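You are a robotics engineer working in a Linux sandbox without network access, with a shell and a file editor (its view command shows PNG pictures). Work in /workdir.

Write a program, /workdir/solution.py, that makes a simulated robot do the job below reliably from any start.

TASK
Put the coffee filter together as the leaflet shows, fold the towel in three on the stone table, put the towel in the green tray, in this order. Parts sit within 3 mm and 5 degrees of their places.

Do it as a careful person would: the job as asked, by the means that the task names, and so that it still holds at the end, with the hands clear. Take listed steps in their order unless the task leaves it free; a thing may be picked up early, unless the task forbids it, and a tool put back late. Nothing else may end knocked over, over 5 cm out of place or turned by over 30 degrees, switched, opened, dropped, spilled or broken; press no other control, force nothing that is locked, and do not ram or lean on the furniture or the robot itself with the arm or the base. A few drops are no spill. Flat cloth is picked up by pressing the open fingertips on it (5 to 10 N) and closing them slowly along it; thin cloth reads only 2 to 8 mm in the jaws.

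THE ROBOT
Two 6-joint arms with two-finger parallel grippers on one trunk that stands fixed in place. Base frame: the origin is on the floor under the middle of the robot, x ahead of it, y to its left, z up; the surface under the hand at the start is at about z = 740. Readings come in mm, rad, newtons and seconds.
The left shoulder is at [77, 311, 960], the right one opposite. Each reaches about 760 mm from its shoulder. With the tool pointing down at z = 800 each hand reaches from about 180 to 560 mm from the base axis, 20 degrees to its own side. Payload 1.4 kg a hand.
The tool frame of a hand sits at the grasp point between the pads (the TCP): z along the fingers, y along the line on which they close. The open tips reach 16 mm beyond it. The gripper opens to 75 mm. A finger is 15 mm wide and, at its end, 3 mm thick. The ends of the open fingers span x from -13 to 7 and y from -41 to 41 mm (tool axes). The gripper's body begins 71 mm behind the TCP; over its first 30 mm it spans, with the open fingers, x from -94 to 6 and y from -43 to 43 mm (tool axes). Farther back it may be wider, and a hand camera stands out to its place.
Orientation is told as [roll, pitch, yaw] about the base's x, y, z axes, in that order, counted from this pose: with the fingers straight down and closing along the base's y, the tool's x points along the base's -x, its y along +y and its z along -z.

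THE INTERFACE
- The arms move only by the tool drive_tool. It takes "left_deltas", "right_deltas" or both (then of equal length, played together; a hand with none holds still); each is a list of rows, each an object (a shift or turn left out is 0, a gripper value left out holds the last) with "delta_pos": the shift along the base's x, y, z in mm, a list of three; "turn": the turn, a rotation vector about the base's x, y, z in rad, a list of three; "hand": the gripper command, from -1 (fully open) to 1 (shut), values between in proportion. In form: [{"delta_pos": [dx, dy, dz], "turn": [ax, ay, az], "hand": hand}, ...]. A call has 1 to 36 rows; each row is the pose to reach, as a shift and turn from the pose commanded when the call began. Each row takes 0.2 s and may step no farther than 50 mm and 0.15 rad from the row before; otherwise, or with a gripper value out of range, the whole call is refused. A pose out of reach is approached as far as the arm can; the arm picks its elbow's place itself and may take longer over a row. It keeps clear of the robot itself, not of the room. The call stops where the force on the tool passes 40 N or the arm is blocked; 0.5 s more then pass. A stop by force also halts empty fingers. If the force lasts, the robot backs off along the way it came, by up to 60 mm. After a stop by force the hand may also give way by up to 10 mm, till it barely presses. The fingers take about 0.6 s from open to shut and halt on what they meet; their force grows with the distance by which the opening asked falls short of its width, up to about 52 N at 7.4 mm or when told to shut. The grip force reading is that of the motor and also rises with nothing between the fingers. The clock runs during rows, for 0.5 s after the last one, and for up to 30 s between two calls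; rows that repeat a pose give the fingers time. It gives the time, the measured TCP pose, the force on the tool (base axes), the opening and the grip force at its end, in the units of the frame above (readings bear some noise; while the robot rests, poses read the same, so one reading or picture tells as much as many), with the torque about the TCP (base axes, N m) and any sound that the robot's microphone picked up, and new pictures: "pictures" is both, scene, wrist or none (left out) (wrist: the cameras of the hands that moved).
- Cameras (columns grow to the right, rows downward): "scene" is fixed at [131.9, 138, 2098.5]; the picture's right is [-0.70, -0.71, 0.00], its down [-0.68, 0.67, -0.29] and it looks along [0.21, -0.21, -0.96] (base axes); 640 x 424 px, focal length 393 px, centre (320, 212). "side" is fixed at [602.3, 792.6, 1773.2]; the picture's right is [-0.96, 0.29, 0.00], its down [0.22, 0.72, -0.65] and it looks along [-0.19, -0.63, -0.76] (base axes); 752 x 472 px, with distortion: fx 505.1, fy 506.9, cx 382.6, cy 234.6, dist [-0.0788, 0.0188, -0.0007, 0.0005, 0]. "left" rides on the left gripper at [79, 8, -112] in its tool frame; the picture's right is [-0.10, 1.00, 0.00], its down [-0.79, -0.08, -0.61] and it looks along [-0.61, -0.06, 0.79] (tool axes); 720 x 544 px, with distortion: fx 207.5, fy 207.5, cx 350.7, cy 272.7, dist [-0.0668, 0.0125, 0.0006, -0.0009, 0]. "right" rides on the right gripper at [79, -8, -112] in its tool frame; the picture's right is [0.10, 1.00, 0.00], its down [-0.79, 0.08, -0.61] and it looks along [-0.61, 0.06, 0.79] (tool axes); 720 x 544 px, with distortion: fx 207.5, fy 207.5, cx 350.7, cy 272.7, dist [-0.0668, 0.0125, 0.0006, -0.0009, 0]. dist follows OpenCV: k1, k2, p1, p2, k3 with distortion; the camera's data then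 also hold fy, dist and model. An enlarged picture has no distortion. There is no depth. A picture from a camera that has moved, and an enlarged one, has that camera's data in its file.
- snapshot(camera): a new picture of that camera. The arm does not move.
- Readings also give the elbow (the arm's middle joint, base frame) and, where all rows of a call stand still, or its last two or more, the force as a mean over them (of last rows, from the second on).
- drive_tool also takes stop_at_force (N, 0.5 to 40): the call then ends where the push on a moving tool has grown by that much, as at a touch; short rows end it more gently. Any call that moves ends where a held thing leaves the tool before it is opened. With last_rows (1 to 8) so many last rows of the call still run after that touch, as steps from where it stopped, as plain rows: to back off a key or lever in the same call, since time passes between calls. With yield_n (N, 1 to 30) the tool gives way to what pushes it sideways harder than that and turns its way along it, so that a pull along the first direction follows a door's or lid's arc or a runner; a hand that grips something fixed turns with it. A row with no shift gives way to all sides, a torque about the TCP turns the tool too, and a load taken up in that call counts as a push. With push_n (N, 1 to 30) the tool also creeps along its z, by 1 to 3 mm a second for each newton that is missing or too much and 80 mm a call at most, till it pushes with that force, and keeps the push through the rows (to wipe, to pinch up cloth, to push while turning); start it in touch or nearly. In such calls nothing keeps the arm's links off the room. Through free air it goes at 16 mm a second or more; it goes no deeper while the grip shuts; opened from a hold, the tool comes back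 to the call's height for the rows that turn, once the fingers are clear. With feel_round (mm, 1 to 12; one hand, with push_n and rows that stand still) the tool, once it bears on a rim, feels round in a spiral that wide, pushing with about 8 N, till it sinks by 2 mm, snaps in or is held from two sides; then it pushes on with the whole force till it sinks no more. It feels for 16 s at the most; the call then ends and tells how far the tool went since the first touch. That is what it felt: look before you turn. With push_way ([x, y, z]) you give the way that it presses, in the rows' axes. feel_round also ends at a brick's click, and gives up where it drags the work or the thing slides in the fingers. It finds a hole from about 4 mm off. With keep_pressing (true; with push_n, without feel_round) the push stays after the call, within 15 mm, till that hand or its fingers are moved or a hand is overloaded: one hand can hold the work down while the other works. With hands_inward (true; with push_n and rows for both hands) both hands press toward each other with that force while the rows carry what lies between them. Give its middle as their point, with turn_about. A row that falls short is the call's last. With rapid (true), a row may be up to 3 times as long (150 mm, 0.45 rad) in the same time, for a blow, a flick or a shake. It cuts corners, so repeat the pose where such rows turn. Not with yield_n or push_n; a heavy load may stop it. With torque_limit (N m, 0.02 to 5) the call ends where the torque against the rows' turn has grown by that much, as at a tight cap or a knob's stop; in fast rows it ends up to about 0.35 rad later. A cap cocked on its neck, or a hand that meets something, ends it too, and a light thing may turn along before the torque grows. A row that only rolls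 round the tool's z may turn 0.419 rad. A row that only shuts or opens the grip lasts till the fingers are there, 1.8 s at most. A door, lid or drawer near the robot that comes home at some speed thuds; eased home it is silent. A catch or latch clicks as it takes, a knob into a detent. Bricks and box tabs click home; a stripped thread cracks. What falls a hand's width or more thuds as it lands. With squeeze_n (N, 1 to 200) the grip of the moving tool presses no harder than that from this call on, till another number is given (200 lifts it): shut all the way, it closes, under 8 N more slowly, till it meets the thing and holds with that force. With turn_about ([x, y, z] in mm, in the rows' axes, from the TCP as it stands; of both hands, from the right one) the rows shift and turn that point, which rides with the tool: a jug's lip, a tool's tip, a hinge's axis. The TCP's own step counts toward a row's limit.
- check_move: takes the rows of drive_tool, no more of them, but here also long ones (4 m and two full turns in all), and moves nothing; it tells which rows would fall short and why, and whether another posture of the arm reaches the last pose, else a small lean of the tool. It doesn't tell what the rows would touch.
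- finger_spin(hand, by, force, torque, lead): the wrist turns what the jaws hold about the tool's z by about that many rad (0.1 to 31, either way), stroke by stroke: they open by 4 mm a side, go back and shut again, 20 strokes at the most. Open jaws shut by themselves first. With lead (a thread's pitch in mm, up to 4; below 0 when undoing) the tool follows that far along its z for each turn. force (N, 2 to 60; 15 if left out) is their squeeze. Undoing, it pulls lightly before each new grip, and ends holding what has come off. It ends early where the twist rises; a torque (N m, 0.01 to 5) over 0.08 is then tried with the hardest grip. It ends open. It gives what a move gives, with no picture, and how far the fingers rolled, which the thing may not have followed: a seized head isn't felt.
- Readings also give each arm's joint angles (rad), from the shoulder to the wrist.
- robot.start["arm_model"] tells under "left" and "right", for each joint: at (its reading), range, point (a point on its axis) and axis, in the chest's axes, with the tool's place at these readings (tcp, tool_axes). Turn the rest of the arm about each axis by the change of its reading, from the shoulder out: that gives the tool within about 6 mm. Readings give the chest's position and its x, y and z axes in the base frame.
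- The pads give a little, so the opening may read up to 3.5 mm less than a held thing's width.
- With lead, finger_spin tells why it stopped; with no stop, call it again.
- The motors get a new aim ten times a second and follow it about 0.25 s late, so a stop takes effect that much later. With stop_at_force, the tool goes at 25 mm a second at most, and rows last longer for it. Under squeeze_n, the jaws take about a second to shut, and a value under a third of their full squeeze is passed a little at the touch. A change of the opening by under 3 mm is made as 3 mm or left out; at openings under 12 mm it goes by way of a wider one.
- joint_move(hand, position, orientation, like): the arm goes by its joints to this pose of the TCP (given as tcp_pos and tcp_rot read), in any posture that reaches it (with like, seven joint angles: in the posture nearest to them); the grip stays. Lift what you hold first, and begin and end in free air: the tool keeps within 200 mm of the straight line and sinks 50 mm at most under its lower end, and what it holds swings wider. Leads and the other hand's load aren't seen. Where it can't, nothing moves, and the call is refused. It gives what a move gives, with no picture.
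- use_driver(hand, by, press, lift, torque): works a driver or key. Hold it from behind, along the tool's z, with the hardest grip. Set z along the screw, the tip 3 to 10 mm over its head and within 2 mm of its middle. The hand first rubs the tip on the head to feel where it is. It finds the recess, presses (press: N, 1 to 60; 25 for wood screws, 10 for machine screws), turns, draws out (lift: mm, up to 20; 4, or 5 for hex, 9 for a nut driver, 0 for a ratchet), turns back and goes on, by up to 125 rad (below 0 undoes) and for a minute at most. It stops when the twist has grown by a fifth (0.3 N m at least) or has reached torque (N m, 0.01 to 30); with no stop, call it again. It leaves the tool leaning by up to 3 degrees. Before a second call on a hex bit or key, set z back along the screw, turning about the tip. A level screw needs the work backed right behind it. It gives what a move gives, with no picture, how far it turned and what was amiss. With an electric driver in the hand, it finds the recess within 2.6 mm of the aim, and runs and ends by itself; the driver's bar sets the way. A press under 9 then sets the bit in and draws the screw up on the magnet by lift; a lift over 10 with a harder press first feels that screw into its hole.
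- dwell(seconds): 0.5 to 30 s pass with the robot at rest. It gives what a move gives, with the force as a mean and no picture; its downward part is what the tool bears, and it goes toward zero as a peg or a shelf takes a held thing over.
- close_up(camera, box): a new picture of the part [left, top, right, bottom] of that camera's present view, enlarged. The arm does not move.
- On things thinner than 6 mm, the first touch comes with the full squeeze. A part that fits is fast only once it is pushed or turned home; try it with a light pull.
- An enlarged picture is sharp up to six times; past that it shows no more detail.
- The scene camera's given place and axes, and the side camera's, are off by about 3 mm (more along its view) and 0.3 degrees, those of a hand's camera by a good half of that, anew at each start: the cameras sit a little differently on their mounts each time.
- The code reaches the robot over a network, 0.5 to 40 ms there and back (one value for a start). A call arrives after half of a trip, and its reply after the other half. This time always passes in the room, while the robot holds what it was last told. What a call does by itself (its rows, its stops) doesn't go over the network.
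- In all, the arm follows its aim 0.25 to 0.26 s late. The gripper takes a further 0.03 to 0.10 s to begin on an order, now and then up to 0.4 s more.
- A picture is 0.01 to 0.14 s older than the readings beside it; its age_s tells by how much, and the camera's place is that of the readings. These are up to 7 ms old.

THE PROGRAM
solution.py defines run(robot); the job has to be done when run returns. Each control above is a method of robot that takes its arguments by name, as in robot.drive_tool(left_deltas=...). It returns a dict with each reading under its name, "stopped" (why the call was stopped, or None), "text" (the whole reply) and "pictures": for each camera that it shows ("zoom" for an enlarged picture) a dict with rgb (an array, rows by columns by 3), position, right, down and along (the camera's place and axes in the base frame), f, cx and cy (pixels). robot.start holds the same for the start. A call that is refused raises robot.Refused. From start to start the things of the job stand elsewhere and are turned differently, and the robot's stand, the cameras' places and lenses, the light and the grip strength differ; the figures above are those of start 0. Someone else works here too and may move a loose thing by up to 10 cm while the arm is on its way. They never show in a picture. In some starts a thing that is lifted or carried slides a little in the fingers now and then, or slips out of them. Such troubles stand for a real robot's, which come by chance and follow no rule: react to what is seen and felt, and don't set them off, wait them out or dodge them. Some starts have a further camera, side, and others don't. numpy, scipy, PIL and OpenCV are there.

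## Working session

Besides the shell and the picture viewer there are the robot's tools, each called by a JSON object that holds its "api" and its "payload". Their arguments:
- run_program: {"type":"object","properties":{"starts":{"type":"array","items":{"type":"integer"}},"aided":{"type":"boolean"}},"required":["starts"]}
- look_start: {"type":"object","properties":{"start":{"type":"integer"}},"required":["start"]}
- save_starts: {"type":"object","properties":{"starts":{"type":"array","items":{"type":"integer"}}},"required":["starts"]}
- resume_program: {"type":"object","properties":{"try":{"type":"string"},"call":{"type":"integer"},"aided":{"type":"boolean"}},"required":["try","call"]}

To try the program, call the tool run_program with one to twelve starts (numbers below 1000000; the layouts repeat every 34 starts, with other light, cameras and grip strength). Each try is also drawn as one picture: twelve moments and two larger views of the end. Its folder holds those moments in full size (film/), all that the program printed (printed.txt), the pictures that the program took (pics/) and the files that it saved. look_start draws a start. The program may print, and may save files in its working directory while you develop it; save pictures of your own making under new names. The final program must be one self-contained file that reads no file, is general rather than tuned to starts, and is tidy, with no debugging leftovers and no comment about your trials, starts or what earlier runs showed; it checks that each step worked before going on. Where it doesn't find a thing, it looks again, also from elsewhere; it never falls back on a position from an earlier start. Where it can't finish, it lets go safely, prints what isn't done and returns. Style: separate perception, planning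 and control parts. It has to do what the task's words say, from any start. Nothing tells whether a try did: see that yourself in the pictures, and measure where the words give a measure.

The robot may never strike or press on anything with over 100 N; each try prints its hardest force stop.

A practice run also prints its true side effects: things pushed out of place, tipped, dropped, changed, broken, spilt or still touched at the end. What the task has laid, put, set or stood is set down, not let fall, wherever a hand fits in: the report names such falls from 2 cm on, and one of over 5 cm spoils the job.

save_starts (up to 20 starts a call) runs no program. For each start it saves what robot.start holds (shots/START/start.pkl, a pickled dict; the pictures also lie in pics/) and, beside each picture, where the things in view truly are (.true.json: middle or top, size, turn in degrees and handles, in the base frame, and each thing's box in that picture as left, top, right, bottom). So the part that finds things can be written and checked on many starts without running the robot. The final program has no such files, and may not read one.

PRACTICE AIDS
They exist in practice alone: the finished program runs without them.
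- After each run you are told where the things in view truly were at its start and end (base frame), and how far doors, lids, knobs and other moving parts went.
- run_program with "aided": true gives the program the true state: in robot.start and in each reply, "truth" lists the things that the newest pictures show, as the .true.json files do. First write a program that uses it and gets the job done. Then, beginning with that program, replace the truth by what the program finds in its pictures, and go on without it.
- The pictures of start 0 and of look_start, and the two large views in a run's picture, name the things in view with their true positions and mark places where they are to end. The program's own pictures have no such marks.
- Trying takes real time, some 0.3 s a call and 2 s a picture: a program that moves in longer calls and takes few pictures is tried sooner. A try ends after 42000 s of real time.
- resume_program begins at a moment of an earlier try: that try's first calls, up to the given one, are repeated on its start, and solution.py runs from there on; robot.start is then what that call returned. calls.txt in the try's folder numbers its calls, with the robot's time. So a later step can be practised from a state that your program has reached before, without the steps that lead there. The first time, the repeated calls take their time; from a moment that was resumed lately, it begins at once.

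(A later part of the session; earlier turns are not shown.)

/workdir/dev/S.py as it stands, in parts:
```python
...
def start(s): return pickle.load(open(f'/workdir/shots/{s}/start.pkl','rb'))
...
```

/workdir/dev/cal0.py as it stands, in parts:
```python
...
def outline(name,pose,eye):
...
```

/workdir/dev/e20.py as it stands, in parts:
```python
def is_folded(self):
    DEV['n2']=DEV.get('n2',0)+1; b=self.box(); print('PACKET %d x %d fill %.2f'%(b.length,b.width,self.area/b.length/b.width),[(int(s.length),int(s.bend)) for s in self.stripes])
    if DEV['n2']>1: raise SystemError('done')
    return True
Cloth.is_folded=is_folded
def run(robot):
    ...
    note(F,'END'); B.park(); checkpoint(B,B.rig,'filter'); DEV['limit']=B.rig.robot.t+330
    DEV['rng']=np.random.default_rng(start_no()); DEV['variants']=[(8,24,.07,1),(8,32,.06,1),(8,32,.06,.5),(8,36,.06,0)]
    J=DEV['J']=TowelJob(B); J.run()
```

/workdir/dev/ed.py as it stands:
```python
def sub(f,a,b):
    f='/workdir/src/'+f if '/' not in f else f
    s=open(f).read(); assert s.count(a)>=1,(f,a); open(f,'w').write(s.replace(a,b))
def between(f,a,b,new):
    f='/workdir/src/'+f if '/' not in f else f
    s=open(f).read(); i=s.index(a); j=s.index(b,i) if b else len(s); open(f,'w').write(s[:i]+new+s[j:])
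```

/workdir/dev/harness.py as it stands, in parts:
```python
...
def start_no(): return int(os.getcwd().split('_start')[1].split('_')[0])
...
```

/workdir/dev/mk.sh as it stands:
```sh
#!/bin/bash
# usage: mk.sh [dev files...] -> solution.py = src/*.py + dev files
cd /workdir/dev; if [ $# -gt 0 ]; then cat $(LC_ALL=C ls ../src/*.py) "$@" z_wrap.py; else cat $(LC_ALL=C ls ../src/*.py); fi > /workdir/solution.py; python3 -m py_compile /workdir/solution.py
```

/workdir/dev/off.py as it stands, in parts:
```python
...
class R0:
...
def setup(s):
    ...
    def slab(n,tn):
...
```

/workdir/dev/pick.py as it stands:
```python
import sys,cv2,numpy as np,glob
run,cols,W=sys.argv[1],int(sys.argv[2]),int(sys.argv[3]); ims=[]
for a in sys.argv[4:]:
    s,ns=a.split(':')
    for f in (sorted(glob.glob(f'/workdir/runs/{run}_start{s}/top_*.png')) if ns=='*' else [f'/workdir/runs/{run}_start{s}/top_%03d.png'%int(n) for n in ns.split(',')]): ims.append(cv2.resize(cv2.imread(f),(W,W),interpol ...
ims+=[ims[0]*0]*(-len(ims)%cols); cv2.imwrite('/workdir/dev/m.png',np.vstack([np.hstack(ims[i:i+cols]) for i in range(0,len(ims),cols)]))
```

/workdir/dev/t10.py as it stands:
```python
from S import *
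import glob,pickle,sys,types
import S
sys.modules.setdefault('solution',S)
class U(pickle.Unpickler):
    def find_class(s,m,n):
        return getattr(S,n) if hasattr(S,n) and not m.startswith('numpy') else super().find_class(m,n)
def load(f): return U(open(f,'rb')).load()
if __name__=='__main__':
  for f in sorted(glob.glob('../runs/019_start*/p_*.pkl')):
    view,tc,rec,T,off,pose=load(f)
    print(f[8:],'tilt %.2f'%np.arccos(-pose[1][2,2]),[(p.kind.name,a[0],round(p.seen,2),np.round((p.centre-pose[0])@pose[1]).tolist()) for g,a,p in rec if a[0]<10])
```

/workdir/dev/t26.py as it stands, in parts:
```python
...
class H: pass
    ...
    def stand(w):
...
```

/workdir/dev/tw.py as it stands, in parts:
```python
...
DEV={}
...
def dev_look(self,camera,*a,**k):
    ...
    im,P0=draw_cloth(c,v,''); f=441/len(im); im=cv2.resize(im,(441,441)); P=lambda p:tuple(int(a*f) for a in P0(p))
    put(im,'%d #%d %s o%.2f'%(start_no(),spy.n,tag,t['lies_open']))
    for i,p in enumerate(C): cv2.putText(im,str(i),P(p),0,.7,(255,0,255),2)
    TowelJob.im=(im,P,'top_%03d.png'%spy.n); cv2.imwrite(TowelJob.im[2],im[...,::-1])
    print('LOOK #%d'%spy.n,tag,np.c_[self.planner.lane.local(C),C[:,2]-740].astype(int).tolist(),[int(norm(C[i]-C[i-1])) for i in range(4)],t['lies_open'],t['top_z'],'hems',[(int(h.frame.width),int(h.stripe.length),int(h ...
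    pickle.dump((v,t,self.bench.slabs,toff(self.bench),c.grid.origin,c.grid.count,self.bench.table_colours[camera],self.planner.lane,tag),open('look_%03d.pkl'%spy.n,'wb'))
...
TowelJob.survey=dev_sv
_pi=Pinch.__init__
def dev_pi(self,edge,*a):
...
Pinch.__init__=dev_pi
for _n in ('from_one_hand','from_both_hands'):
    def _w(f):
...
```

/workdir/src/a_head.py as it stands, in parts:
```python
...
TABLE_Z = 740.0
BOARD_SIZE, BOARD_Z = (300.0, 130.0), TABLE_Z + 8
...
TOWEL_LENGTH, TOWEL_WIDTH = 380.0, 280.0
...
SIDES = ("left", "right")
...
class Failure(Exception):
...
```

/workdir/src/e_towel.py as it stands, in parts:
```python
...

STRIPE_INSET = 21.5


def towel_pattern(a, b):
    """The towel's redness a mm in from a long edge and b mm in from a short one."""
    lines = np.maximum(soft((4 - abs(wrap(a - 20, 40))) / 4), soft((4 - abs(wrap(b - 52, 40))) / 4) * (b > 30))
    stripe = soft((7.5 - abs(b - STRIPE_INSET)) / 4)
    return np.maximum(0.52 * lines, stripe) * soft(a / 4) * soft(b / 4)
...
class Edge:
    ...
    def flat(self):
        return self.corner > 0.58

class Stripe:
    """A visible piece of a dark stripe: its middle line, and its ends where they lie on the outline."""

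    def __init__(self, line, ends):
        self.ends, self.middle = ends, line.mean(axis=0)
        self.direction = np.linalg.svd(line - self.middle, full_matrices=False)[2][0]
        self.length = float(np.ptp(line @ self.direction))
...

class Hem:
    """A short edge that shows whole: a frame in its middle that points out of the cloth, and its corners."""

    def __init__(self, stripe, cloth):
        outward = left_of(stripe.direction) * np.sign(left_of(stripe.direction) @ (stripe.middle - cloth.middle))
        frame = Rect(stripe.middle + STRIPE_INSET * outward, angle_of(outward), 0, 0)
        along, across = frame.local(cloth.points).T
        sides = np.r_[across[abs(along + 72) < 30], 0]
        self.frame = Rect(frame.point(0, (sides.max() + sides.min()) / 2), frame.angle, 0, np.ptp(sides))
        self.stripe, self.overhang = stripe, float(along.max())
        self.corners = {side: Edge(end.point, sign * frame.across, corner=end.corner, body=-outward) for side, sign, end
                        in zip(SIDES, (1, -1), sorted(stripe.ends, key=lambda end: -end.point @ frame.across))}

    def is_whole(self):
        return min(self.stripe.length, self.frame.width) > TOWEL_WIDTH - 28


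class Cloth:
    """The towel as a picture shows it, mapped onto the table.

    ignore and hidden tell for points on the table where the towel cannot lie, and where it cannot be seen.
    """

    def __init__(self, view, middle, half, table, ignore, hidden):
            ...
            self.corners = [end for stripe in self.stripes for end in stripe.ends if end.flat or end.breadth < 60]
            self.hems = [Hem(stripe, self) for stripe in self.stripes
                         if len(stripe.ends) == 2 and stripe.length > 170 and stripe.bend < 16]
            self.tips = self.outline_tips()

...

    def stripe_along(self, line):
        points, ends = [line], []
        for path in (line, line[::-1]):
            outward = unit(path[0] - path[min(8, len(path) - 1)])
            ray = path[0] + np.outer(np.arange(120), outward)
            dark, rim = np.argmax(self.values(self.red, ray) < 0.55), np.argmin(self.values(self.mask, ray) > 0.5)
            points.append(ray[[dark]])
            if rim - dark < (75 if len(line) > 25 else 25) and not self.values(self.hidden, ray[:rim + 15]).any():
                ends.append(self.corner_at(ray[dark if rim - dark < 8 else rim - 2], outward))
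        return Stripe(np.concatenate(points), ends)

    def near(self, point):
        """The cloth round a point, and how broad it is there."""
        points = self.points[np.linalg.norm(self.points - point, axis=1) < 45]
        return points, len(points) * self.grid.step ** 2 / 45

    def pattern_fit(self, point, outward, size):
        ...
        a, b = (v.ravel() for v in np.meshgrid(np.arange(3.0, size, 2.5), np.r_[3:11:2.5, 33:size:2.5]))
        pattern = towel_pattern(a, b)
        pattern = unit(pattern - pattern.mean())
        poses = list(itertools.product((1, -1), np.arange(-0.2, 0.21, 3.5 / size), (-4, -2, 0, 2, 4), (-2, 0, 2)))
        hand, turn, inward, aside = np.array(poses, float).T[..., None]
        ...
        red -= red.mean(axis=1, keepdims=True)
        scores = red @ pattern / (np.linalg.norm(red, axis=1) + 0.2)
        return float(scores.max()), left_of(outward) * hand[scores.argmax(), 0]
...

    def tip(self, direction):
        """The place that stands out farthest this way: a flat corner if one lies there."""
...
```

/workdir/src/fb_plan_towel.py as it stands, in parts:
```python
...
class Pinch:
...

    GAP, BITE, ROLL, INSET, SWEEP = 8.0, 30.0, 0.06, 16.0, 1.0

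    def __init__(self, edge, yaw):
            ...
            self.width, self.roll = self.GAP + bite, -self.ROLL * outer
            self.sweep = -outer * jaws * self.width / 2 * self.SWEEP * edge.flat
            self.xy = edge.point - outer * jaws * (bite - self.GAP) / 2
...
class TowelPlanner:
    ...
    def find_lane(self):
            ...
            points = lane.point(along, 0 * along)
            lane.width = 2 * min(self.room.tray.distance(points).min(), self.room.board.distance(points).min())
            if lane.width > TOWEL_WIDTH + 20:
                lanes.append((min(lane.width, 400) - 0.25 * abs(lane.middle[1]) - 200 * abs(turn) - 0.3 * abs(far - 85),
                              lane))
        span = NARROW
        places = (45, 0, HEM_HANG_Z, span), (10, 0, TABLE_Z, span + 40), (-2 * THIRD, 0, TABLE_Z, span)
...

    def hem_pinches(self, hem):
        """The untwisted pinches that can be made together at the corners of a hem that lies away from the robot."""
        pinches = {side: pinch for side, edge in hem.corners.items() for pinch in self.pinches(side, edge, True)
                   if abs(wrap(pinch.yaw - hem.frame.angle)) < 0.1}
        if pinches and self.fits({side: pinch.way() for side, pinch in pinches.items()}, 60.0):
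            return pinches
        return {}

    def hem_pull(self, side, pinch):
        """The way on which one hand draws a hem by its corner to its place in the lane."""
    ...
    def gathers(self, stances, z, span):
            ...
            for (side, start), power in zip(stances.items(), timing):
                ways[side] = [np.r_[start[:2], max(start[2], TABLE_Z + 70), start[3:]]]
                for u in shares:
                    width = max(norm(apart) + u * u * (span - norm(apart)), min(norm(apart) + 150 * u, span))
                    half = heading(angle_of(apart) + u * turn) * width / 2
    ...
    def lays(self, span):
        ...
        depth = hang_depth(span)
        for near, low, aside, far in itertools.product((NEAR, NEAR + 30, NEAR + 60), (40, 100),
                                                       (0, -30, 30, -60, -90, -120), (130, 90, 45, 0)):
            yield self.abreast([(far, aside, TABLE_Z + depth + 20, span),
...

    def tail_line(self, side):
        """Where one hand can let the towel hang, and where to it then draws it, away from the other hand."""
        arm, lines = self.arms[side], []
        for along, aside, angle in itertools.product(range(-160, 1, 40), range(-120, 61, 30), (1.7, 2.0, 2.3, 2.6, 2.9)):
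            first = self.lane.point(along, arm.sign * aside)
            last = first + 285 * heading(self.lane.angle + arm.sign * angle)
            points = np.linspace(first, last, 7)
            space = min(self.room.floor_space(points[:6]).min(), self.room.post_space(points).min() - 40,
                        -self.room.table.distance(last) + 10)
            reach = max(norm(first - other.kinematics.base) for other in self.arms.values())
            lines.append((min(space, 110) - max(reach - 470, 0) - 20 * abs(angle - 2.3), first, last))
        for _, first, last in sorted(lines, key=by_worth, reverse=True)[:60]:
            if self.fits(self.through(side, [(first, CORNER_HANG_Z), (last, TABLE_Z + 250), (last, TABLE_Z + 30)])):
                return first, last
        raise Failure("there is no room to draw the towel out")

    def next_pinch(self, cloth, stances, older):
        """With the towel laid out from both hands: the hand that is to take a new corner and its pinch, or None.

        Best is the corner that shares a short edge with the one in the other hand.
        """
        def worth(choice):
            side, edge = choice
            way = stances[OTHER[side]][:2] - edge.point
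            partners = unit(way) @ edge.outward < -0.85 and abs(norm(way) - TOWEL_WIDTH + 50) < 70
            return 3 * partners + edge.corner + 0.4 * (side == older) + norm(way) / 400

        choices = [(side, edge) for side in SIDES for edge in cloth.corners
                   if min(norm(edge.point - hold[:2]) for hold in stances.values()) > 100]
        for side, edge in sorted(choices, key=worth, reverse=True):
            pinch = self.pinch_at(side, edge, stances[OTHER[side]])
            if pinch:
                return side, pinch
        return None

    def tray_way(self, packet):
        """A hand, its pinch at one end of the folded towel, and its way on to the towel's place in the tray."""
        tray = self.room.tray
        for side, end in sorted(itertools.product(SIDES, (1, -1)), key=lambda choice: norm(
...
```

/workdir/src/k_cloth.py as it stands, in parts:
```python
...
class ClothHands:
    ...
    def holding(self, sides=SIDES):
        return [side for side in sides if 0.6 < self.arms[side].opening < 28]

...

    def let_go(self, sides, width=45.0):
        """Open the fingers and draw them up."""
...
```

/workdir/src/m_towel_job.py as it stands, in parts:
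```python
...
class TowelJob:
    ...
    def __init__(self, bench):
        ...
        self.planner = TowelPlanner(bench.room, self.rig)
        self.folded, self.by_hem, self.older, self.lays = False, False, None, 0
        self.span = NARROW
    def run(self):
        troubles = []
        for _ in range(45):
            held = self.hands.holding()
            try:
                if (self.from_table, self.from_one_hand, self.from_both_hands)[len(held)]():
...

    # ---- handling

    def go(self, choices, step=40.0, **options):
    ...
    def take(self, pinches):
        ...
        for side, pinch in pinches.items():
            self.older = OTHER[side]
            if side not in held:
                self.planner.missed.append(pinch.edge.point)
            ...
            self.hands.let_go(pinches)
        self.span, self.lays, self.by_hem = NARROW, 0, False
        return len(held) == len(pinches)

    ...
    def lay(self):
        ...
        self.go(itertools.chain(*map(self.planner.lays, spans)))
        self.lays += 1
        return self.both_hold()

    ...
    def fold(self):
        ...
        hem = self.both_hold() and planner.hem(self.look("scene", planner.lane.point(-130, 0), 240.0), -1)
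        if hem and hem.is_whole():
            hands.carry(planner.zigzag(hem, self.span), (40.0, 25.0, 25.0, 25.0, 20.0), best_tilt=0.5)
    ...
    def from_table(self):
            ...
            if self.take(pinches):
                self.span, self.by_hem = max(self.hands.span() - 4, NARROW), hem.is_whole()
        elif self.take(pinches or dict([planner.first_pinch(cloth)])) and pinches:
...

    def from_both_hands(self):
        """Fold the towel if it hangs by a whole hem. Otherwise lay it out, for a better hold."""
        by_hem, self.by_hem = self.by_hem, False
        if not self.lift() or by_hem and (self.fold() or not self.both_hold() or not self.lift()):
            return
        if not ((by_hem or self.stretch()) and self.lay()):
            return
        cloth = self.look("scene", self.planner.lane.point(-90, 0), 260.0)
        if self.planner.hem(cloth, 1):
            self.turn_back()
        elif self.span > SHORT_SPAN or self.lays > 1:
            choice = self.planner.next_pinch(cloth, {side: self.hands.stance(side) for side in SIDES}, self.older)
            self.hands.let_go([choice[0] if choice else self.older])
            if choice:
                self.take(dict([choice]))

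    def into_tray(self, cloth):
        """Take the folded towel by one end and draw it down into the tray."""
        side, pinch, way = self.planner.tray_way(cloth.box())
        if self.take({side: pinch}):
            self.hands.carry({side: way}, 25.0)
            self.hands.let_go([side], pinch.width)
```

```bash
cd /workdir/dev; cat > t29.py <<'E'
from S import *
from t10 import load
for it,ends in (("031 10 500",(3,2)),("031 1 378",(0,1)),("031 3 336",(3,2)),("031 20 339",(1,0))):
    r,s,n=it.split(); v,t,slabs,toff,origin,count,tc,lane,tag=load(f'/workdir/runs/{r}_start{s}/look_{n}.pkl')
    c=Cloth(v,lane.point(-90,0),260.,tc,lambda xy:np.zeros(xy.shape[:-1],bool),lambda xy:np.zeros(xy.shape[:-1],bool))
    h=[h for h in c.hems if h.overhang<40][0]; b=np.arange(-4,110,2.); ac=np.r_[-100:101:40]*0+np.r_[-100:101:40]
    print(it,ends,' '.join('%d'%min(9,10*x) for x in np.median(c.values(c.red,h.frame.point(-b[:,None]+0*ac,ac+0*b[:,None])),axis=1).clip(0)))
print(' '*17,' '.join('%d'%(x//10%10) for x in b))
E
python3 t29.py
```

```text
031 10 500 (3, 2) 0 0 0 0 0 0 0 0 0 4 8 9 9 9 9 9 5 1 0 0 0 0 0 0 0 0 0 0 0 2 4 4 4 1 0 0 0 0 0 0 0 0 0 0 0 0 0 0 0 2 4 4 4 2 0 0 0
031 1 378 (0, 1) 0 0 0 0 0 0 0 0 1 5 9 9 9 9 9 9 6 1 0 0 0 0 0 0 0 0 0 2 4 4 3 1 0 0 0 0 0 0 0 0 0 0 0 0 0 0 0 3 4 4 3 1 0 0 0 0 0
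031 3 336 (3, 2) 0 0 0 0 0 0 0 0 0 3 8 9 9 9 9 9 6 1 0 0 0 0 0 0 0 0 0 0 0 1 4 4 4 2 0 0 0 0 0 0 0 0 0 0 0 0 0 0 0 2 4 4 4 2 0 0 0
031 20 339 (1, 0) 0 0 0 0 0 0 0 0 0 4 8 9 9 9 9 8 5 1 0 0 0 0 0 0 0 0 0 2 4 4 3 1 0 0 0 0 0 0 0 0 0 0 0 0 0 0 1 3 4 4 2 0 0 0 0 0 0
                  9 9 0 0 0 0 0 1 1 1 1 1 2 2 2 2 2 3 3 3 3 3 4 4 4 4 4 5 5 5 5 5 6 6 6 6 6 7 7 7 7 7 8 8 8 8 8 9 9 9 9 9 0 0 0 0 0
```

```bash
cd /workdir/dev; cat > /tmp/p.py <<'E'
from ed import *
sub('e_towel.py','''def towel_pattern(a, b):
    """The towel's redness a mm in from a long edge and b mm in from a short one."""
    lines = np.maximum(soft((4 - abs(wrap(a - 20, 40))) / 4), soft((4 - abs(wrap(b - 52, 40))) / 4) * (b > 30))
''','''def towel_pattern(a, b, first):
    """The towel's redness a mm in from a long edge and b mm in from a short one, given the first cross line."""
    lines = np.maximum(soft((4 - abs(wrap(a - 20, 40))) / 4), soft((4 - abs(wrap(b - first, 40))) / 4) * (b > 30))
''')
sub('e_towel.py',"STRIPE_INSET = 21.5\n","STRIPE_INSET, FIRST_LINES = 21.5, (52.0, 57.5)\n")
sub('e_towel.py',"""        pattern = towel_pattern(a, b)
        pattern = unit(pattern - pattern.mean())
""","""        patterns = np.array([unit(red - red.mean()) for red in (towel_pattern(a, b, first) for first in FIRST_LINES)])
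""")
sub('e_towel.py',"scores = red @ pattern / (","scores = (red @ patterns.T).max(axis=1) / (")
sub('e_towel.py',"return self.corner > 0.58","return self.corner > 0.66")
E
PYTHONPATH=. python3 /tmp/p.py; python3 t28.py | cut -c1-100 | paste - -; cat > t30.py <<'E'
from S import *
from t10 import load
import glob
R=[]
for f in sorted(glob.glob('/workdir/runs/031_start*/look_*.pkl')):
    v,t,slabs,toff,origin,count,tc,lane,tag=load(f); half=(count-1)*.75; b=Rect(slabs['board'][:2],slabs['board'][2],*BOARD_SIZE)
    c=Cloth(v,origin+half,half,tc,lambda xy:b.distance(xy)<4,lambda xy:np.zeros(xy.shape[:-1],bool)); C=np.array(t['own_corners'])+toff
    for s in c.stripes:
        for e in s.ends: R.append((e.corner,np.linalg.norm(C[:,:2]-(e.point-e.body*21.5),axis=1).min()))
R=np.array(R)
for lo in np.arange(.3,1,.05): m=(R[:,0]>=lo)&(R[:,0]<lo+.05); print('%.2f: %d/%d'%(lo,(R[m,1]<15).sum(),m.sum()),end='; ')
E
python3 t30.py
```

```text
029 0 290 [(0, 92, 88, 76, 59)] 0.19	029 5 385 [(2, 91, 93, 88, 78)] 0.14
031 10 457 [(3, 92, 77, 64, 47)] 0.15	031 3 274 [(0, 91, 92, 87, 74), (2, 90, 81, 67, 54), (3, 70, 58, 52, 37)] 0.50
031 9 391 [(1, 86, 57, 51, 34), (3, 91, 91, 80, 64), (2, 77, 67, 65, 63)] 0.40	029 12 462 [(3, 85, 64, 59, 46)] 0.13
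029 16 339 [(0, 92, 91, 83, 72), (2, 58, 25, 23, 14)] 0.28	029 4 399 [(3, 91, 74, 54, 41), (1, 89, 80, 72, 55)] 0.27
029 5 331 [(1, 90, 88, 84, 67), (3, 87, 38, 37, 29)] 0.27	029 6 340 [(2, 92, 57, 35, 24), (0, 92, 89, 83, 66)] 0.33
031 18 361 [(0, 60, 60, 61, 57), (3, 74, 45, 40, 27)] 0.27	031 26 487 [(3, 81, 23, 30, 25), (1, 90, 86, 77, 63)] 0.29
031 9 302 [(2, 91, 82, 68, 52), (3, 81, 79, 71, 52), (0, 72, 26, 25, 16)] 0.42	031 10 418 [(3, 88, 76, 64, 47), (1, 61, 23, 17, 12)] 0.28
031 10 366 [(2, 89, 59, 47, 38)] 0.14	031 19 342 [(0, 91, 85, 71, 60)] 0.19
029 2 458 [(1, 91, 93, 93, 89), (3, 66, 35, 32, 20)] 0.28	031 27 326 [(3, 90, 50, 39, 31)] 0.13
031 18 254 [(3, 90, 92, 88, 76)] 0.13	031 21 419 [(0, 91, 93, 92, 82)] 0.14
031 23 428 [(2, 91, 87, 78, 61), (1, 68, 33, 33, 28)] 0.27	031 20 315 [(3, 83, 74, 61, 46)] 0.13
0.30: 5/30; 0.35: 5/45; 0.40: 6/30; 0.45: 5/26; 0.50: 3/24; 0.55: 2/20; 0.60: 3/15; 0.65: 8/20; 0.70: 9/23; 0.75: 8/18; 0.80: 11/21; 0.85: 20/42; 0.90: 97/107; 0.95: 0/0; 
```

```bash
cd /workdir/dev; cat t25.py t22.py; grep -B8 "^TROUBLE" ../runs/031_start{18,23,26}/log.txt | grep -E "PINCH|SPREAD|TROUBLE" | cut -c21-150; for s in 1 3 9 10 20 21 26; do grep -B4 "LOOK.*fold" ../runs/031_start$s/log.txt | grep -E "^#.*l\[|LOOK" | tail -2 | sed 's/F\[[^]]*\]//g' | cut -c1-130; done
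```

```text
from t22 import *
for f in sorted(glob.glob('../runs/%s_start*/trouble_*.pkl'%sys.argv[1])):
    J=load(f); P=J.planner; H=J.hands; n=f[-7:-4]; L=open(os.path.dirname(f)+'/log.txt').read(); tr=[l for l in L.split('\n') if l.startswith('TROUBLE #%d '%int(n))][0].split()[-1]
    if 'stretch' not in tr: continue
    print(f[12:],int(J.span),{h:np.r_[P.lane.local(H.tip(h)),H.tip(h)[2]-740,H.stance(h)[3]].round(1).tolist() for h in SIDES},'lane',P.lane.middle.round())
    W=list(P.gathers({h:H.stance(h) for h in SIDES},TABLE_Z+hang_depth(J.span)+25,max(J.span-20,NARROW)))
    w=min(W,key=lambda w:Route(P.room,P.arms,w,40.).lack); print('   ',why(P,w))
from t10 import *
def why(P,w,step=40.):
    r=Route(P.room,P.arms,w,step); out=['lack %d gap %d'%(r.lack,r.arm_gap)]
    for h,(p,R) in r.poses.items():
        a=P.arms[h]; b=arm_balls(a,p,R); sp=P.room.ball_space(a,b); ok=a.reaches(p,R); i=int(np.nanargmin(sp)) if np.isfinite(sp).any() else 0
        out.append('%s unreach %s space %.0f@%d/%d %s t%.1f'%(h[0],np.flatnonzero(~ok)[[0,-1]] if (~ok).any() else '-',sp[i],i,len(p),p[i].round(),r.tilts[h][i]))
    return ' | '.join(out)
if __name__=='__main__':
  for f in sorted(glob.glob('../runs/028_start*/trouble_*.pkl')):
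    J=load(f); P=J.planner; H=J.hands; n=f[-7:-4]; tr=[l for l in open(os.path.dirname(f)+'/log.txt') if l.startswith('TROUBLE #%d '%int(n))][0].split()[-1]
    print(f[12:],tr[-28:],int(J.span),{h:np.r_[P.lane.local(H.tip(h)),H.tip(h)[2]-740,H.stance(h)[3]].round(1).tolist() for h in SIDES},'lane',P.lane.middle.round())
    if 'stretch' in tr: print('   ',why(P,next(P.gathers({h:H.stance(h) for h in SIDES},TABLE_Z+hang_depth(J.span)+25,max(J.span-20,NARROW)))))
    elif 'technique' in tr: print('   ',why(P,list(P.lays(J.span))[-13]))
log.txt-PINCH #299 left end V- b55 w48 op 0.8 tilt 0.10 err [-1.2  2.6 -1.6]
log.txt-PINCH #299 right flat V0 b55 w32 op 2.4 tilt 0.20 err [7.7 4.7 2.1]
log.txt:TROUBLE #299 the hands have no room to lay the towel run>from_both_hands>lift>go>first_fit
log.txt-PINCH #457 left flat V2 b55 w40 op 0.0 tilt 0.29 err [ 7.7  5.5 -6.8]
log.txt-PINCH #457 right end V- b55 w48 op 2.6 tilt 0.12 err [ 0.1  3.2 -3.6]
log.txt-PINCH #462 left flat V2 b55 w40 op 2.6 tilt 0.26 err [-0.6  1.6 -4.6]
log.txt:TROUBLE #462 the hands have no room to lay the towel run>from_both_hands>lift>go>first_fit
log.txt-PINCH #444 left flat V3 b55 w44 op 2.6 tilt 0.17 err [ 2.4 -7.2  4.1]
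log.txt-PINCH #444 right flat V3 b55 w44 op 1.9 tilt 0.15 err [ 3.5  8.4 -3.5]
log.txt-SPREAD #449 195 195 {'left': (3, 45, 2.4), 'right': (2, 22, 1.9)} [(177, 3.9)] hang 362 of 406
log.txt:TROUBLE #453 the hands have no room to lay the towel run>from_both_hands>lift>go>first_fit
#385 t=528/1502 l[17] [617.8, 93.9, 868.1]  op 1.7 r[17] [627.3, -145.7, 876.0]  op 2.0 
LOOK #387 fold [[133, 127, 113], [120, -115, 138], [-207, -142, 1], [-211, 131, 1]] [362, 245, 357, 274] 0.87 878.0 hems [(282, 21
#410 t=556/1504 l[19] [608.1, 101.0, 859.6]  op 1.9 r[19] [618.1, -108.2, 874.4]  op 2.5 
LOOK #412 fold [[64, 108, 131], [63, -95, 126], [-255, -155, 1], [-239, 110, 20]] [323, 204, 348, 267] 0.83 871.0 hems [] 
#422 t=549/1488 l[18] [627.9, 97.7, 870.7]  op 2.1 r[18] [643.8, -129.1, 881.1]  op 2.3 
LOOK #424 fold [[80, -132, 103], [66, 113, 136], [-256, 134, 5], [-250, -150, 1]] [347, 248, 349, 285] 0.8 876.0 hems [] 
#498 t=642/1734 l[18] [618.7, 51.5, 872.6]  op 1.8 r[18] [624.6, -174.9, 868.1]  op 2.1 
LOOK #500 fold [[121, 115, 119], [87, -116, 111], [-227, -128, 5], [-201, 151, 7]] [344, 234, 332, 281] 0.84 866.0 hems [(280, 280
#346 t=461/1391 l[19] [607.9, 109.8, 861.3]  op 2.2 r[19] [616.8, -99.4, 871.1]  op 2.6 
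LOOK #348 fold [[64, -101, 120], [65, 114, 100], [-269, 127, 9], [-254, -149, 9]] [340, 216, 347, 277] 0.84 862.0 hems [] 
#452 t=573/1663 l[19] [633.5, 200.0, 867.5]  op 1.5 r[19] [624.3, -3.7, 873.9]  op 2.2 
LOOK #454 fold [[-272, 108, 1], [-249, -166, 12], [69, -110, 120], [49, 105, 92]] [334, 276, 341, 218] 0.82 869.0 hems [] 
#424 t=492/1208 l[18] [636.2, 80.6, 865.2]  op 2.0 r[18] [623.6, -138.6, 875.0]  op 2.0 
LOOK #426 fold [[91, 109, 139], [80, -110, 138], [-251, -117, 1], [-214, 143, 17]] [331, 220, 359, 264] 0.84 879.0 hems [] 
```

```bash
cd /workdir/dev; sed -i "s/'stretch' not in tr/'lift' not in tr/" t25.py; python3 t25.py 031 | cut -c1-220; python3 pick.py 031 5 380 21:441,445,454 26:416,426,440 23:453 18:294 27:262,266 2>&1 | tail -1; ls ../runs/031_start{21,26,23}/top_4*.png | sed 's/.*start//; s/.png//' | tr '\n' ' '
```

```text
start18/trouble_299.pkl 195 {'left': [-12.3, 52.2, -1.6, 0.0], 'right': [20.0, -75.8, 2.1, 0.0]} lane [518.  46.]
    lack 22 gap -5 | l unreach - space 63@1/15 [506.  99. 826.] t0.1 | r unreach - space 74@0/15 [524. -33. 791.] t0.2
start23/trouble_462.pkl 195 {'left': [9.2, 58.9, -4.6, -0.4], 'right': [-21.5, -69.0, -3.2, -0.4]} lane [542.  25.]
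    lack 20 gap -3 | l unreach - space 58@0/15 [552.  86. 787.] t0.3 | r unreach - space 89@0/15 [505. -39. 788.] t0.2
start26/trouble_453.pkl 195 {'left': [-247.1, 88.5, 112.6, -0.1], 'right': [-247.2, -87.7, 110.9, -0.1]} lane [554. -20.]
    lack 4 gap 12 | l unreach - space 113@0/13 [310.  89. 868.] t0.1 | r unreach - space 105@0/13 [296. -87. 867.] t0.1

21/top_405 21/top_419 21/top_437 21/top_444 21/top_454 21/top_460 21/top_471 21/top_483 21/top_497 23/top_402 23/top_415 23/top_428 23/top_446 23/top_453 23/top_468 23/top_480 23/top_495 26/top_404 26/top_410 26/top_417 26/top_426 26/top_432 26/top_439 26/top_453 26/top_461 26/top_473 26/top_487 
```

```bash
cd /workdir/dev; cat > /tmp/p.py <<'E'
from ed import *
# holds
sub('k_cloth.py',"if 0.6 < self.arms[side].opening < 28]","if 0.25 < self.arms[side].opening < 28]")
sub('k_cloth.py','''    def let_go(self, sides, width=45.0):''','''    def open_empty(self):
        """Open the hands that are shut on nothing, or on too little to be felt."""
        sides = [side for side in SIDES if self.arms[side].opening <= 0.25]
        if sides:
            self.rig.stand({side: [45.0] * 2 for side in sides})

    def let_go(self, sides, width=45.0):''')
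sub('m_towel_job.py',"            held = self.hands.holding()\n","            self.hands.open_empty()\n            held = self.hands.holding()\n")
# perception
between('e_towel.py',"class Hem:","class Cloth:",'''class Hem:
    """A short edge that lies straight: a frame in its middle that points out of the cloth, and its visible corners.

    flaw is how much of its length is missing, as where a corner is turned over.
    """

    def __init__(self, stripe, cloth):
        outward = left_of(stripe.direction) * np.sign(left_of(stripe.direction) @ (stripe.middle - cloth.middle))
        frame = Rect(stripe.middle + STRIPE_INSET * outward, angle_of(outward), 0, 0)
        along, across = frame.local(cloth.points).T
        self.overhang, self.corners, sides, self.flaw = float(along.max()), {}, [], 0.0
        for end in stripe.ends:
            sign = np.sign(end.outward @ frame.across)
            sides.append(sign * np.max(sign * across[abs(along + 72) < 30], initial=0))
            self.flaw += max(sign * (sides[-1] - frame.local(end.point)[1]) - 4, 0) + 10 * (not end.flat)
            self.corners[SIDES[int(sign < 0)]] = Edge(end.point, sign * frame.across, 55.0, end.corner, -outward)
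        if len(sides) == 1:
            sides.append(sides[0] - np.sign(sides[0]) * TOWEL_WIDTH)
        self.flaw += max(TOWEL_WIDTH - 12 - np.ptp(sides), 0)
        self.frame = Rect(frame.point(0, np.mean(sides)), frame.angle, 0, np.ptp(sides))


''')
sub('e_towel.py','''    """A visible piece of a dark stripe: its middle line, and its ends where they lie on the outline."""

    def __init__(self, line, ends):
        self.ends, self.middle = ends, line.mean(axis=0)
''','''    """A visible piece of a dark stripe: its middle line, its ends on the outline, and how many ends are hidden."""

    def __init__(self, line, ends, hidden):
        self.ends, self.hidden, self.middle = ends, hidden, line.mean(axis=0)
''')
sub('e_towel.py',"""            self.hems = [Hem(stripe, self) for stripe in self.stripes
                         if len(stripe.ends) == 2 and stripe.length > 170 and stripe.bend < 16]
""","""            self.hems = [Hem(stripe, self) for stripe in self.stripes if stripe.ends and stripe.bend < 16
                         and len(stripe.ends) + stripe.hidden == 2 and stripe.length > 215 - 75 * stripe.hidden]
""")
between('e_towel.py',"    def stripe_along","    def near(",'''    def stripe_along(self, line):
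        points, ends, hidden = [line], [], 0
        for path in (line, line[::-1]):
            outward = unit(path[0] - path[min(8, len(path) - 1)])
            ray = path[0] + np.outer(np.arange(120), outward)
            dark, rim = np.argmax(self.values(self.red, ray) < 0.55), np.argmin(self.values(self.mask, ray) > 0.5)
            points.append(ray[[dark]])
            if rim - dark < (75 if len(line) > 25 else 25):
                end = self.corner_at(ray[dark if rim - dark < 8 else rim - 2], outward)
                if self.values(self.hidden, ray[:rim + 15]).any() and end.corner < 0.8:
                    hidden += 1
                else:
                    ends.append(end)
        return Stripe(np.concatenate(points), ends, hidden)

''')
sub('e_towel.py','''    def tip(self, direction):''','''    def corner_near(self, point):
        """The corner that was seen at this point before, or None."""
        corners = [edge for edge in self.corners if norm(edge.point - point) < 70]
        return max(corners, key=lambda edge: edge.corner - norm(edge.point - point) / 200, default=None)

    def tip(self, direction):''')
# plan
sub('fb_plan_towel.py',"GAP, BITE, ROLL, INSET, SWEEP = 8.0, 30.0, 0.06, 16.0, 1.0","GAP, BITE, ROLL, INSET = 8.0, 28.0, 0.06, 16.0")
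sub('fb_plan_towel.py',"self.width / 2 * self.SWEEP * edge.flat","self.width / 2 * edge.flat")
sub('fb_plan_towel.py',"            lane.width = 2 * min(","            lane.width = 2 * min(")
sub('fb_plan_towel.py',"""                lanes.append((min(lane.width, 400) - 0.25 * abs(lane.middle[1]) - 200 * abs(turn) - 0.3 * abs(far - 85),
                              lane))
""","""                drawback = 0.25 * abs(lane.middle[1]) + 200 * abs(turn) + 0.3 * abs(far - 85)
                lanes.append((min(lane.width, 400) - drawback - max(lane.middle[0] - 575, 0), lane))
""")
between('fb_plan_towel.py',"    def hem_pinches","    def hem_pull",'''    def hem_pinches(self, hem):
        """The untwisted pinches that can be made together at the corners of a hem that lies away from the robot."""
        pinches = {side: pinch for side, edge in hem.corners.items() for pinch in self.pinches(side, edge, True)
                   if abs(wrap(pinch.yaw - hem.frame.angle)) < 0.1}
        ways = {side: pinch.way() + [pinch.shifted(pinch.sweep).at(TABLE_Z)] for side, pinch in pinches.items()}
        return pinches if ways and self.fits(ways, 60.0) else {}

''')
sub('fb_plan_towel.py',"""                ways[side] = [np.r_[start[:2], max(start[2], TABLE_Z + 70), start[3:]]]
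""","""                spread = self.arms[side].sign * unit(apart) * np.clip(NARROW - norm(apart), 0, 30) / 2
                ways[side] = [np.r_[start[:2] + spread, max(start[2], TABLE_Z + 70), start[3:]]]
""")
sub('fb_plan_towel.py',"min(norm(apart) + 150 * u, span))","min(norm(apart) + 30 + 150 * u, NARROW))")
sub('fb_plan_towel.py',"""        for near, low, aside, far in itertools.product((NEAR, NEAR + 30, NEAR + 60), (40, 100),
""","""        nears = NEAR + np.arange(-25 * (span < SHORT_SPAN), 61, 28)
        for near, low, aside, far in itertools.product(nears, (40, 100),
""")
between('fb_plan_towel.py',"    def tail_line","    def tray_way",'''    def tail_line(self, side):
        """Where one hand can let the towel hang, and where to it then draws it, away from the other hand."""
        arm, lines = self.arms[side], []
        for along, aside, angle in itertools.product(range(-160, 41, 40), range(-150, 61, 30), np.arange(1.4, 3, 0.25)):
            first = self.lane.point(along, arm.sign * aside)
            last = first + 285 * heading(self.lane.angle + arm.sign * angle)
            points = np.linspace(first, last, 7)
            space = min(self.room.floor_space(points[:5]).min() + 20, self.room.post_space(points).min() - 50,
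                        -self.room.table.distance(last) - 10)
            reach = max(norm(first - self.arms[OTHER[side]].kinematics.base), norm(first - arm.kinematics.base) - 90)
            lines.append((2 * min(space, 100) - max(reach - 470, 0) - 20 * abs(angle - 2.1), first, last))
        for _, first, last in sorted(lines, key=by_worth, reverse=True)[:80]:
            if self.fits(self.through(side, [(first, CORNER_HANG_Z), (last, TABLE_Z + 250), (last, TABLE_Z + 30)])):
                return first, last
        raise Failure("there is no room to draw the towel out")

    def next_pinch(self, cloth, stances, ages):
        """With the towel laid out from both hands: the hand that is to take a new corner and its pinch, or None.

        Best is a corner of the upper layer that shares a short edge with the one in the other hand.
        A hold that has come to nothing several times may be on several layers, and is given up.
        """
        def worth(choice):
            side, edge = choice
            way = stances[OTHER[side]][:2] - edge.point
            partners = unit(way) @ edge.outward < -0.85 and abs(norm(way) - TOWEL_WIDTH + 50) < 70
            return partners + edge.corner + 2 * uncovered[edge] + 0.1 * ages[side] + norm(way) / 800

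        uncovered = {edge: cloth.uncovered(edge) for edge in cloth.corners
                     if min(norm(edge.point - hold[:2]) for hold in stances.values()) > 100}
        sides = [side for side in SIDES if ages[OTHER[side]] < max(3, ages[side] + 1)]
        for side, edge in sorted(itertools.product(sides, uncovered), key=worth, reverse=True):
            pinch = self.pinch_at(side, edge, stances[OTHER[side]])
            if pinch:
                return side, pinch
        return None

''')
# job
between('m_towel_job.py',"        self.folded, self.by_hem","    def run",'''        self.span, self.ages = NARROW, dict.fromkeys(SIDES, 0)
        self.by_hem, self.folded, self.refusals = False, False, 0

''')
sub('m_towel_job.py',"            self.older = OTHER[side]\n","            self.ages[side] = 0\n")
sub('m_towel_job.py',"self.span, self.lays, self.by_hem = NARROW, 0, False\n","self.span, self.by_hem = NARROW, False\n")
sub('m_towel_job.py',"        self.lays += 1\n","        self.ages = {side: age + 1 for side, age in self.ages.items()}\n")
sub('m_towel_job.py',"if hem and hem.is_whole():","if hem and self.accepts(hem.flaw):")
sub('m_towel_job.py',"NARROW), hem.is_whole()","NARROW), self.accepts(hem.flaw)")
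sub('m_towel_job.py','''    # ---- handling
''','''    def accepts(self, flaw):
        """Whether a flaw of so many mm will do. Each refusal makes the next verdict a little milder."""
        good = flaw < 14 + 6 * self.refusals
        self.refusals += not good
        return good

    # ---- handling
''')
between('m_towel_job.py',"    def from_both_hands","    def into_tray",'''    def from_both_hands(self):
        """Fold the towel if it hangs by a whole hem. Otherwise lay it out, for a better hold."""
        by_hem, self.by_hem = self.by_hem, False
        if not self.lift() or by_hem and (self.fold() or not self.both_hold() or not self.lift()):
            return
        if (by_hem or self.stretch()) and self.lay():
            cloth = self.look("scene", self.planner.lane.point(-90, 0), 260.0)
            if self.planner.hem(cloth, 1):
                self.turn_back()
            else:
                self.change_hold(cloth)

    def change_hold(self, cloth):
        """Let go with one hand and take a corner that lies free with it."""
        planner, hands = self.planner, self.hands
        side, pinch = (planner.next_pinch(cloth, {side: hands.stance(side) for side in SIDES}, self.ages)
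                       or (max(SIDES, key=self.ages.get), None))
        hands.let_go([side])
        corner = pinch and self.look(side, pinch.edge.point, 170.0).corner_near(pinch.edge.point)
        pinch = corner and planner.pinch_at(side, corner, hands.stance(OTHER[side]))
        if pinch:
            self.take({side: pinch})

''')
sub('m_towel_job.py',"range(45)","range(90)")
# dev
sub('./tw.py',"[(int(h.frame.width),int(h.stripe.length),int(h.stripe.bend),int(h.overhang)) for h in c.hems]","[(int(h.frame.width),len(h.corners),int(h.flaw),int(h.overhang)) for h in c.hems]")
between('./tw.py',"_pi=Pinch.__init__","for _n in","")
sub('./e20.py',"; DEV['variants']=[(8,24,.07,1),(8,32,.06,1),(8,32,.06,.5),(8,36,.06,0)]","")
sub('./e20.py',"t+330","t+450")
sub('./e20.py',"    if DEV['n2']>1: raise SystemError('done')\n","    if DEV['n2']>1: raise SystemError('done')\n")
E
PYTHONPATH=. python3 /tmp/p.py; grep -n "stripe\b\|\.stripe\." vis.py | head; cat > t31.py <<'E'
from S import *
from t10 import load
import glob
for f in sorted(glob.glob('/workdir/runs/031_start*/look_*.pkl')):
    v,t,slabs,toff,origin,count,tc,lane,tag=load(f); half=(count-1)*.75; b=Rect(slabs['board'][:2],slabs['board'][2],*BOARD_SIZE)
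    if t['lies_open']<.53 or tag!='surv': continue
    c=Cloth(v,origin+half,half,tc,lambda xy:b.distance(xy)<4,lambda xy:np.zeros(xy.shape[:-1],bool)); C=np.array(t['own_corners'])+toff
    for h in c.hems:
        if h.overhang<40: L=h.frame.local(C); L=L[np.argsort(-L[:,0])[:2]]; print(f[23:-4].replace('/look',''),int(h.frame.width),len(h.corners),'flaw',int(h.flaw),'true',np.hypot(L[:,0],140-abs(L[:,1])).astype(int),end=' | ')
E
python3 t31.py; cat > t32.py <<'E'
from off import *
for s in map(int,sys.argv[1:] or range(0,34,2)):
    T,rig,B,sc=setup(s); rig.is_clear=lambda p:True; t0=time.time(); b=B.slab('board'); c=b.point(0,0)+[60,30]; B.posts=[(*c,32.,895.)]
    P=TowelPlanner(B.room,rig)
    if P.lane is None: continue
    out=[s,P.lane.middle.round(),'edge',T['stone table']['top'][0]-390]
    for h in SIDES:
        f,l=P.tail_line(h); out+=[f.round(),l.round(),int(P.room.post_space(np.linspace(f,l,7)).min())]
    print(*out,'%.1fs'%(time.time()-t0))
E
echo; python3 t32.py
```

```text
1_355 283 2 flaw 0 true [2 5] | 1_378 284 2 flaw 0 true [1 3] | 10_481 279 2 flaw 13 true [ 4 21] | 10_491 279 2 flaw 0 true [ 0 18] | 20_339 280 2 flaw 0 true [1 7] | 21_325 281 2 flaw 0 true [ 3 25] | 21_444 283 2 flaw 3 true [ 2 31] | 26_374 282 2 flaw 0 true [2 3] | 26_395 279 2 flaw 0 true [ 3 32] | 26_417 286 2 flaw 0 true [2 3] | 3_299 283 2 flaw 35 true [ 6 64] | 3_336 282 2 flaw 0 true [3 4] | 3_359 283 2 flaw 30 true [ 3 31] | 3_380 282 2 flaw 2 true [ 4 31] | 3_402 285 2 flaw 0 true [2 4] | 9_415 275 2 flaw 0 true [ 2 17] | 
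0 [511. -70.] edge 155.0 [430. -97.] [284. 147.] 140 [396.  54.] [ 293. -212.] 153 0.1s
2 [548. -32.] edge 205.0 [ 425. -118.] [342. 154.] 146 [432.  91.] [ 331. -175.] 160 0.1s
4 [565.   4.] edge 205.0 [ 438. -109.] [361. 166.] 175 [450. 101.] [ 343. -163.] 198 0.1s
6 [574.  12.] edge 205.0 [ 411. -104.] [397. 181.] 156 [417. 106.] [ 386. -177.] 211 0.1s
8 [578. -12.] edge 205.0 [ 462. -107.] [357. 157.] 157 [453.  72.] [ 374. -201.] 185 0.1s
10 [532. -64.] edge 155.0 [452. -95.] [294. 142.] 142 [411.  55.] [ 321. -216.] 153 0.1s
12 [506.  37.] edge 155.0 [460. -50.] [321. 198.] 157 [393. 135.] [ 283. -128.] 187 0.1s
16 [568. -75.] edge 205.0 [ 487. -102.] [339. 142.] 145 [452.  49.] [ 350. -217.] 162 0.1s
18 [528.  40.] edge 155.0 [439. -41.] [309. 213.] 152 [378. 147.] [ 325. -134.] 169 0.1s
20 [564.  -0.] edge 205.0 [ 449. -125.] [346. 140.] 156 [440.  85.] [ 360. -189.] 172 0.1s
22 [576.   7.] edge 205.0 [ 454. -111.] [366. 161.] 147 [457.  69.] [ 360. -199.] 191 0.1s
24 [524.  -0.] edge 155.0 [ 405. -121.] [310. 148.] 193 [403. 119.] [ 313. -152.] 189 0.1s
26 [559. -37.] edge 205.0 [ 432. -117.] [362. 160.] 159 [449.  93.] [ 335. -169.] 179 0.1s
28 [562.  23.] edge 205.0 [443. -99.] [347. 169.] 210 [440. 111.] [ 352. -160.] 238 0.1s
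30 [574.  31.] edge 205.0 [453. -89.] [362. 181.] 173 [454.  91.] [ 361. -178.] 225 0.1s
```

```bash
cd /workdir/dev; cat > /tmp/p.py <<'E'
from ed import *
sub('./e20.py',"    if DEV['n2']>1: raise SystemError('done')\n    return True","    return DEV['n2']%2==1 or start_no()%2==0")
E
PYTHONPATH=. python3 /tmp/p.py; ./mk.sh harness.py cl0.py cl1.py fl.py tw.py e20.py; python3 undefined.py | head -1
```

```text
name draw_cloth 2461
```

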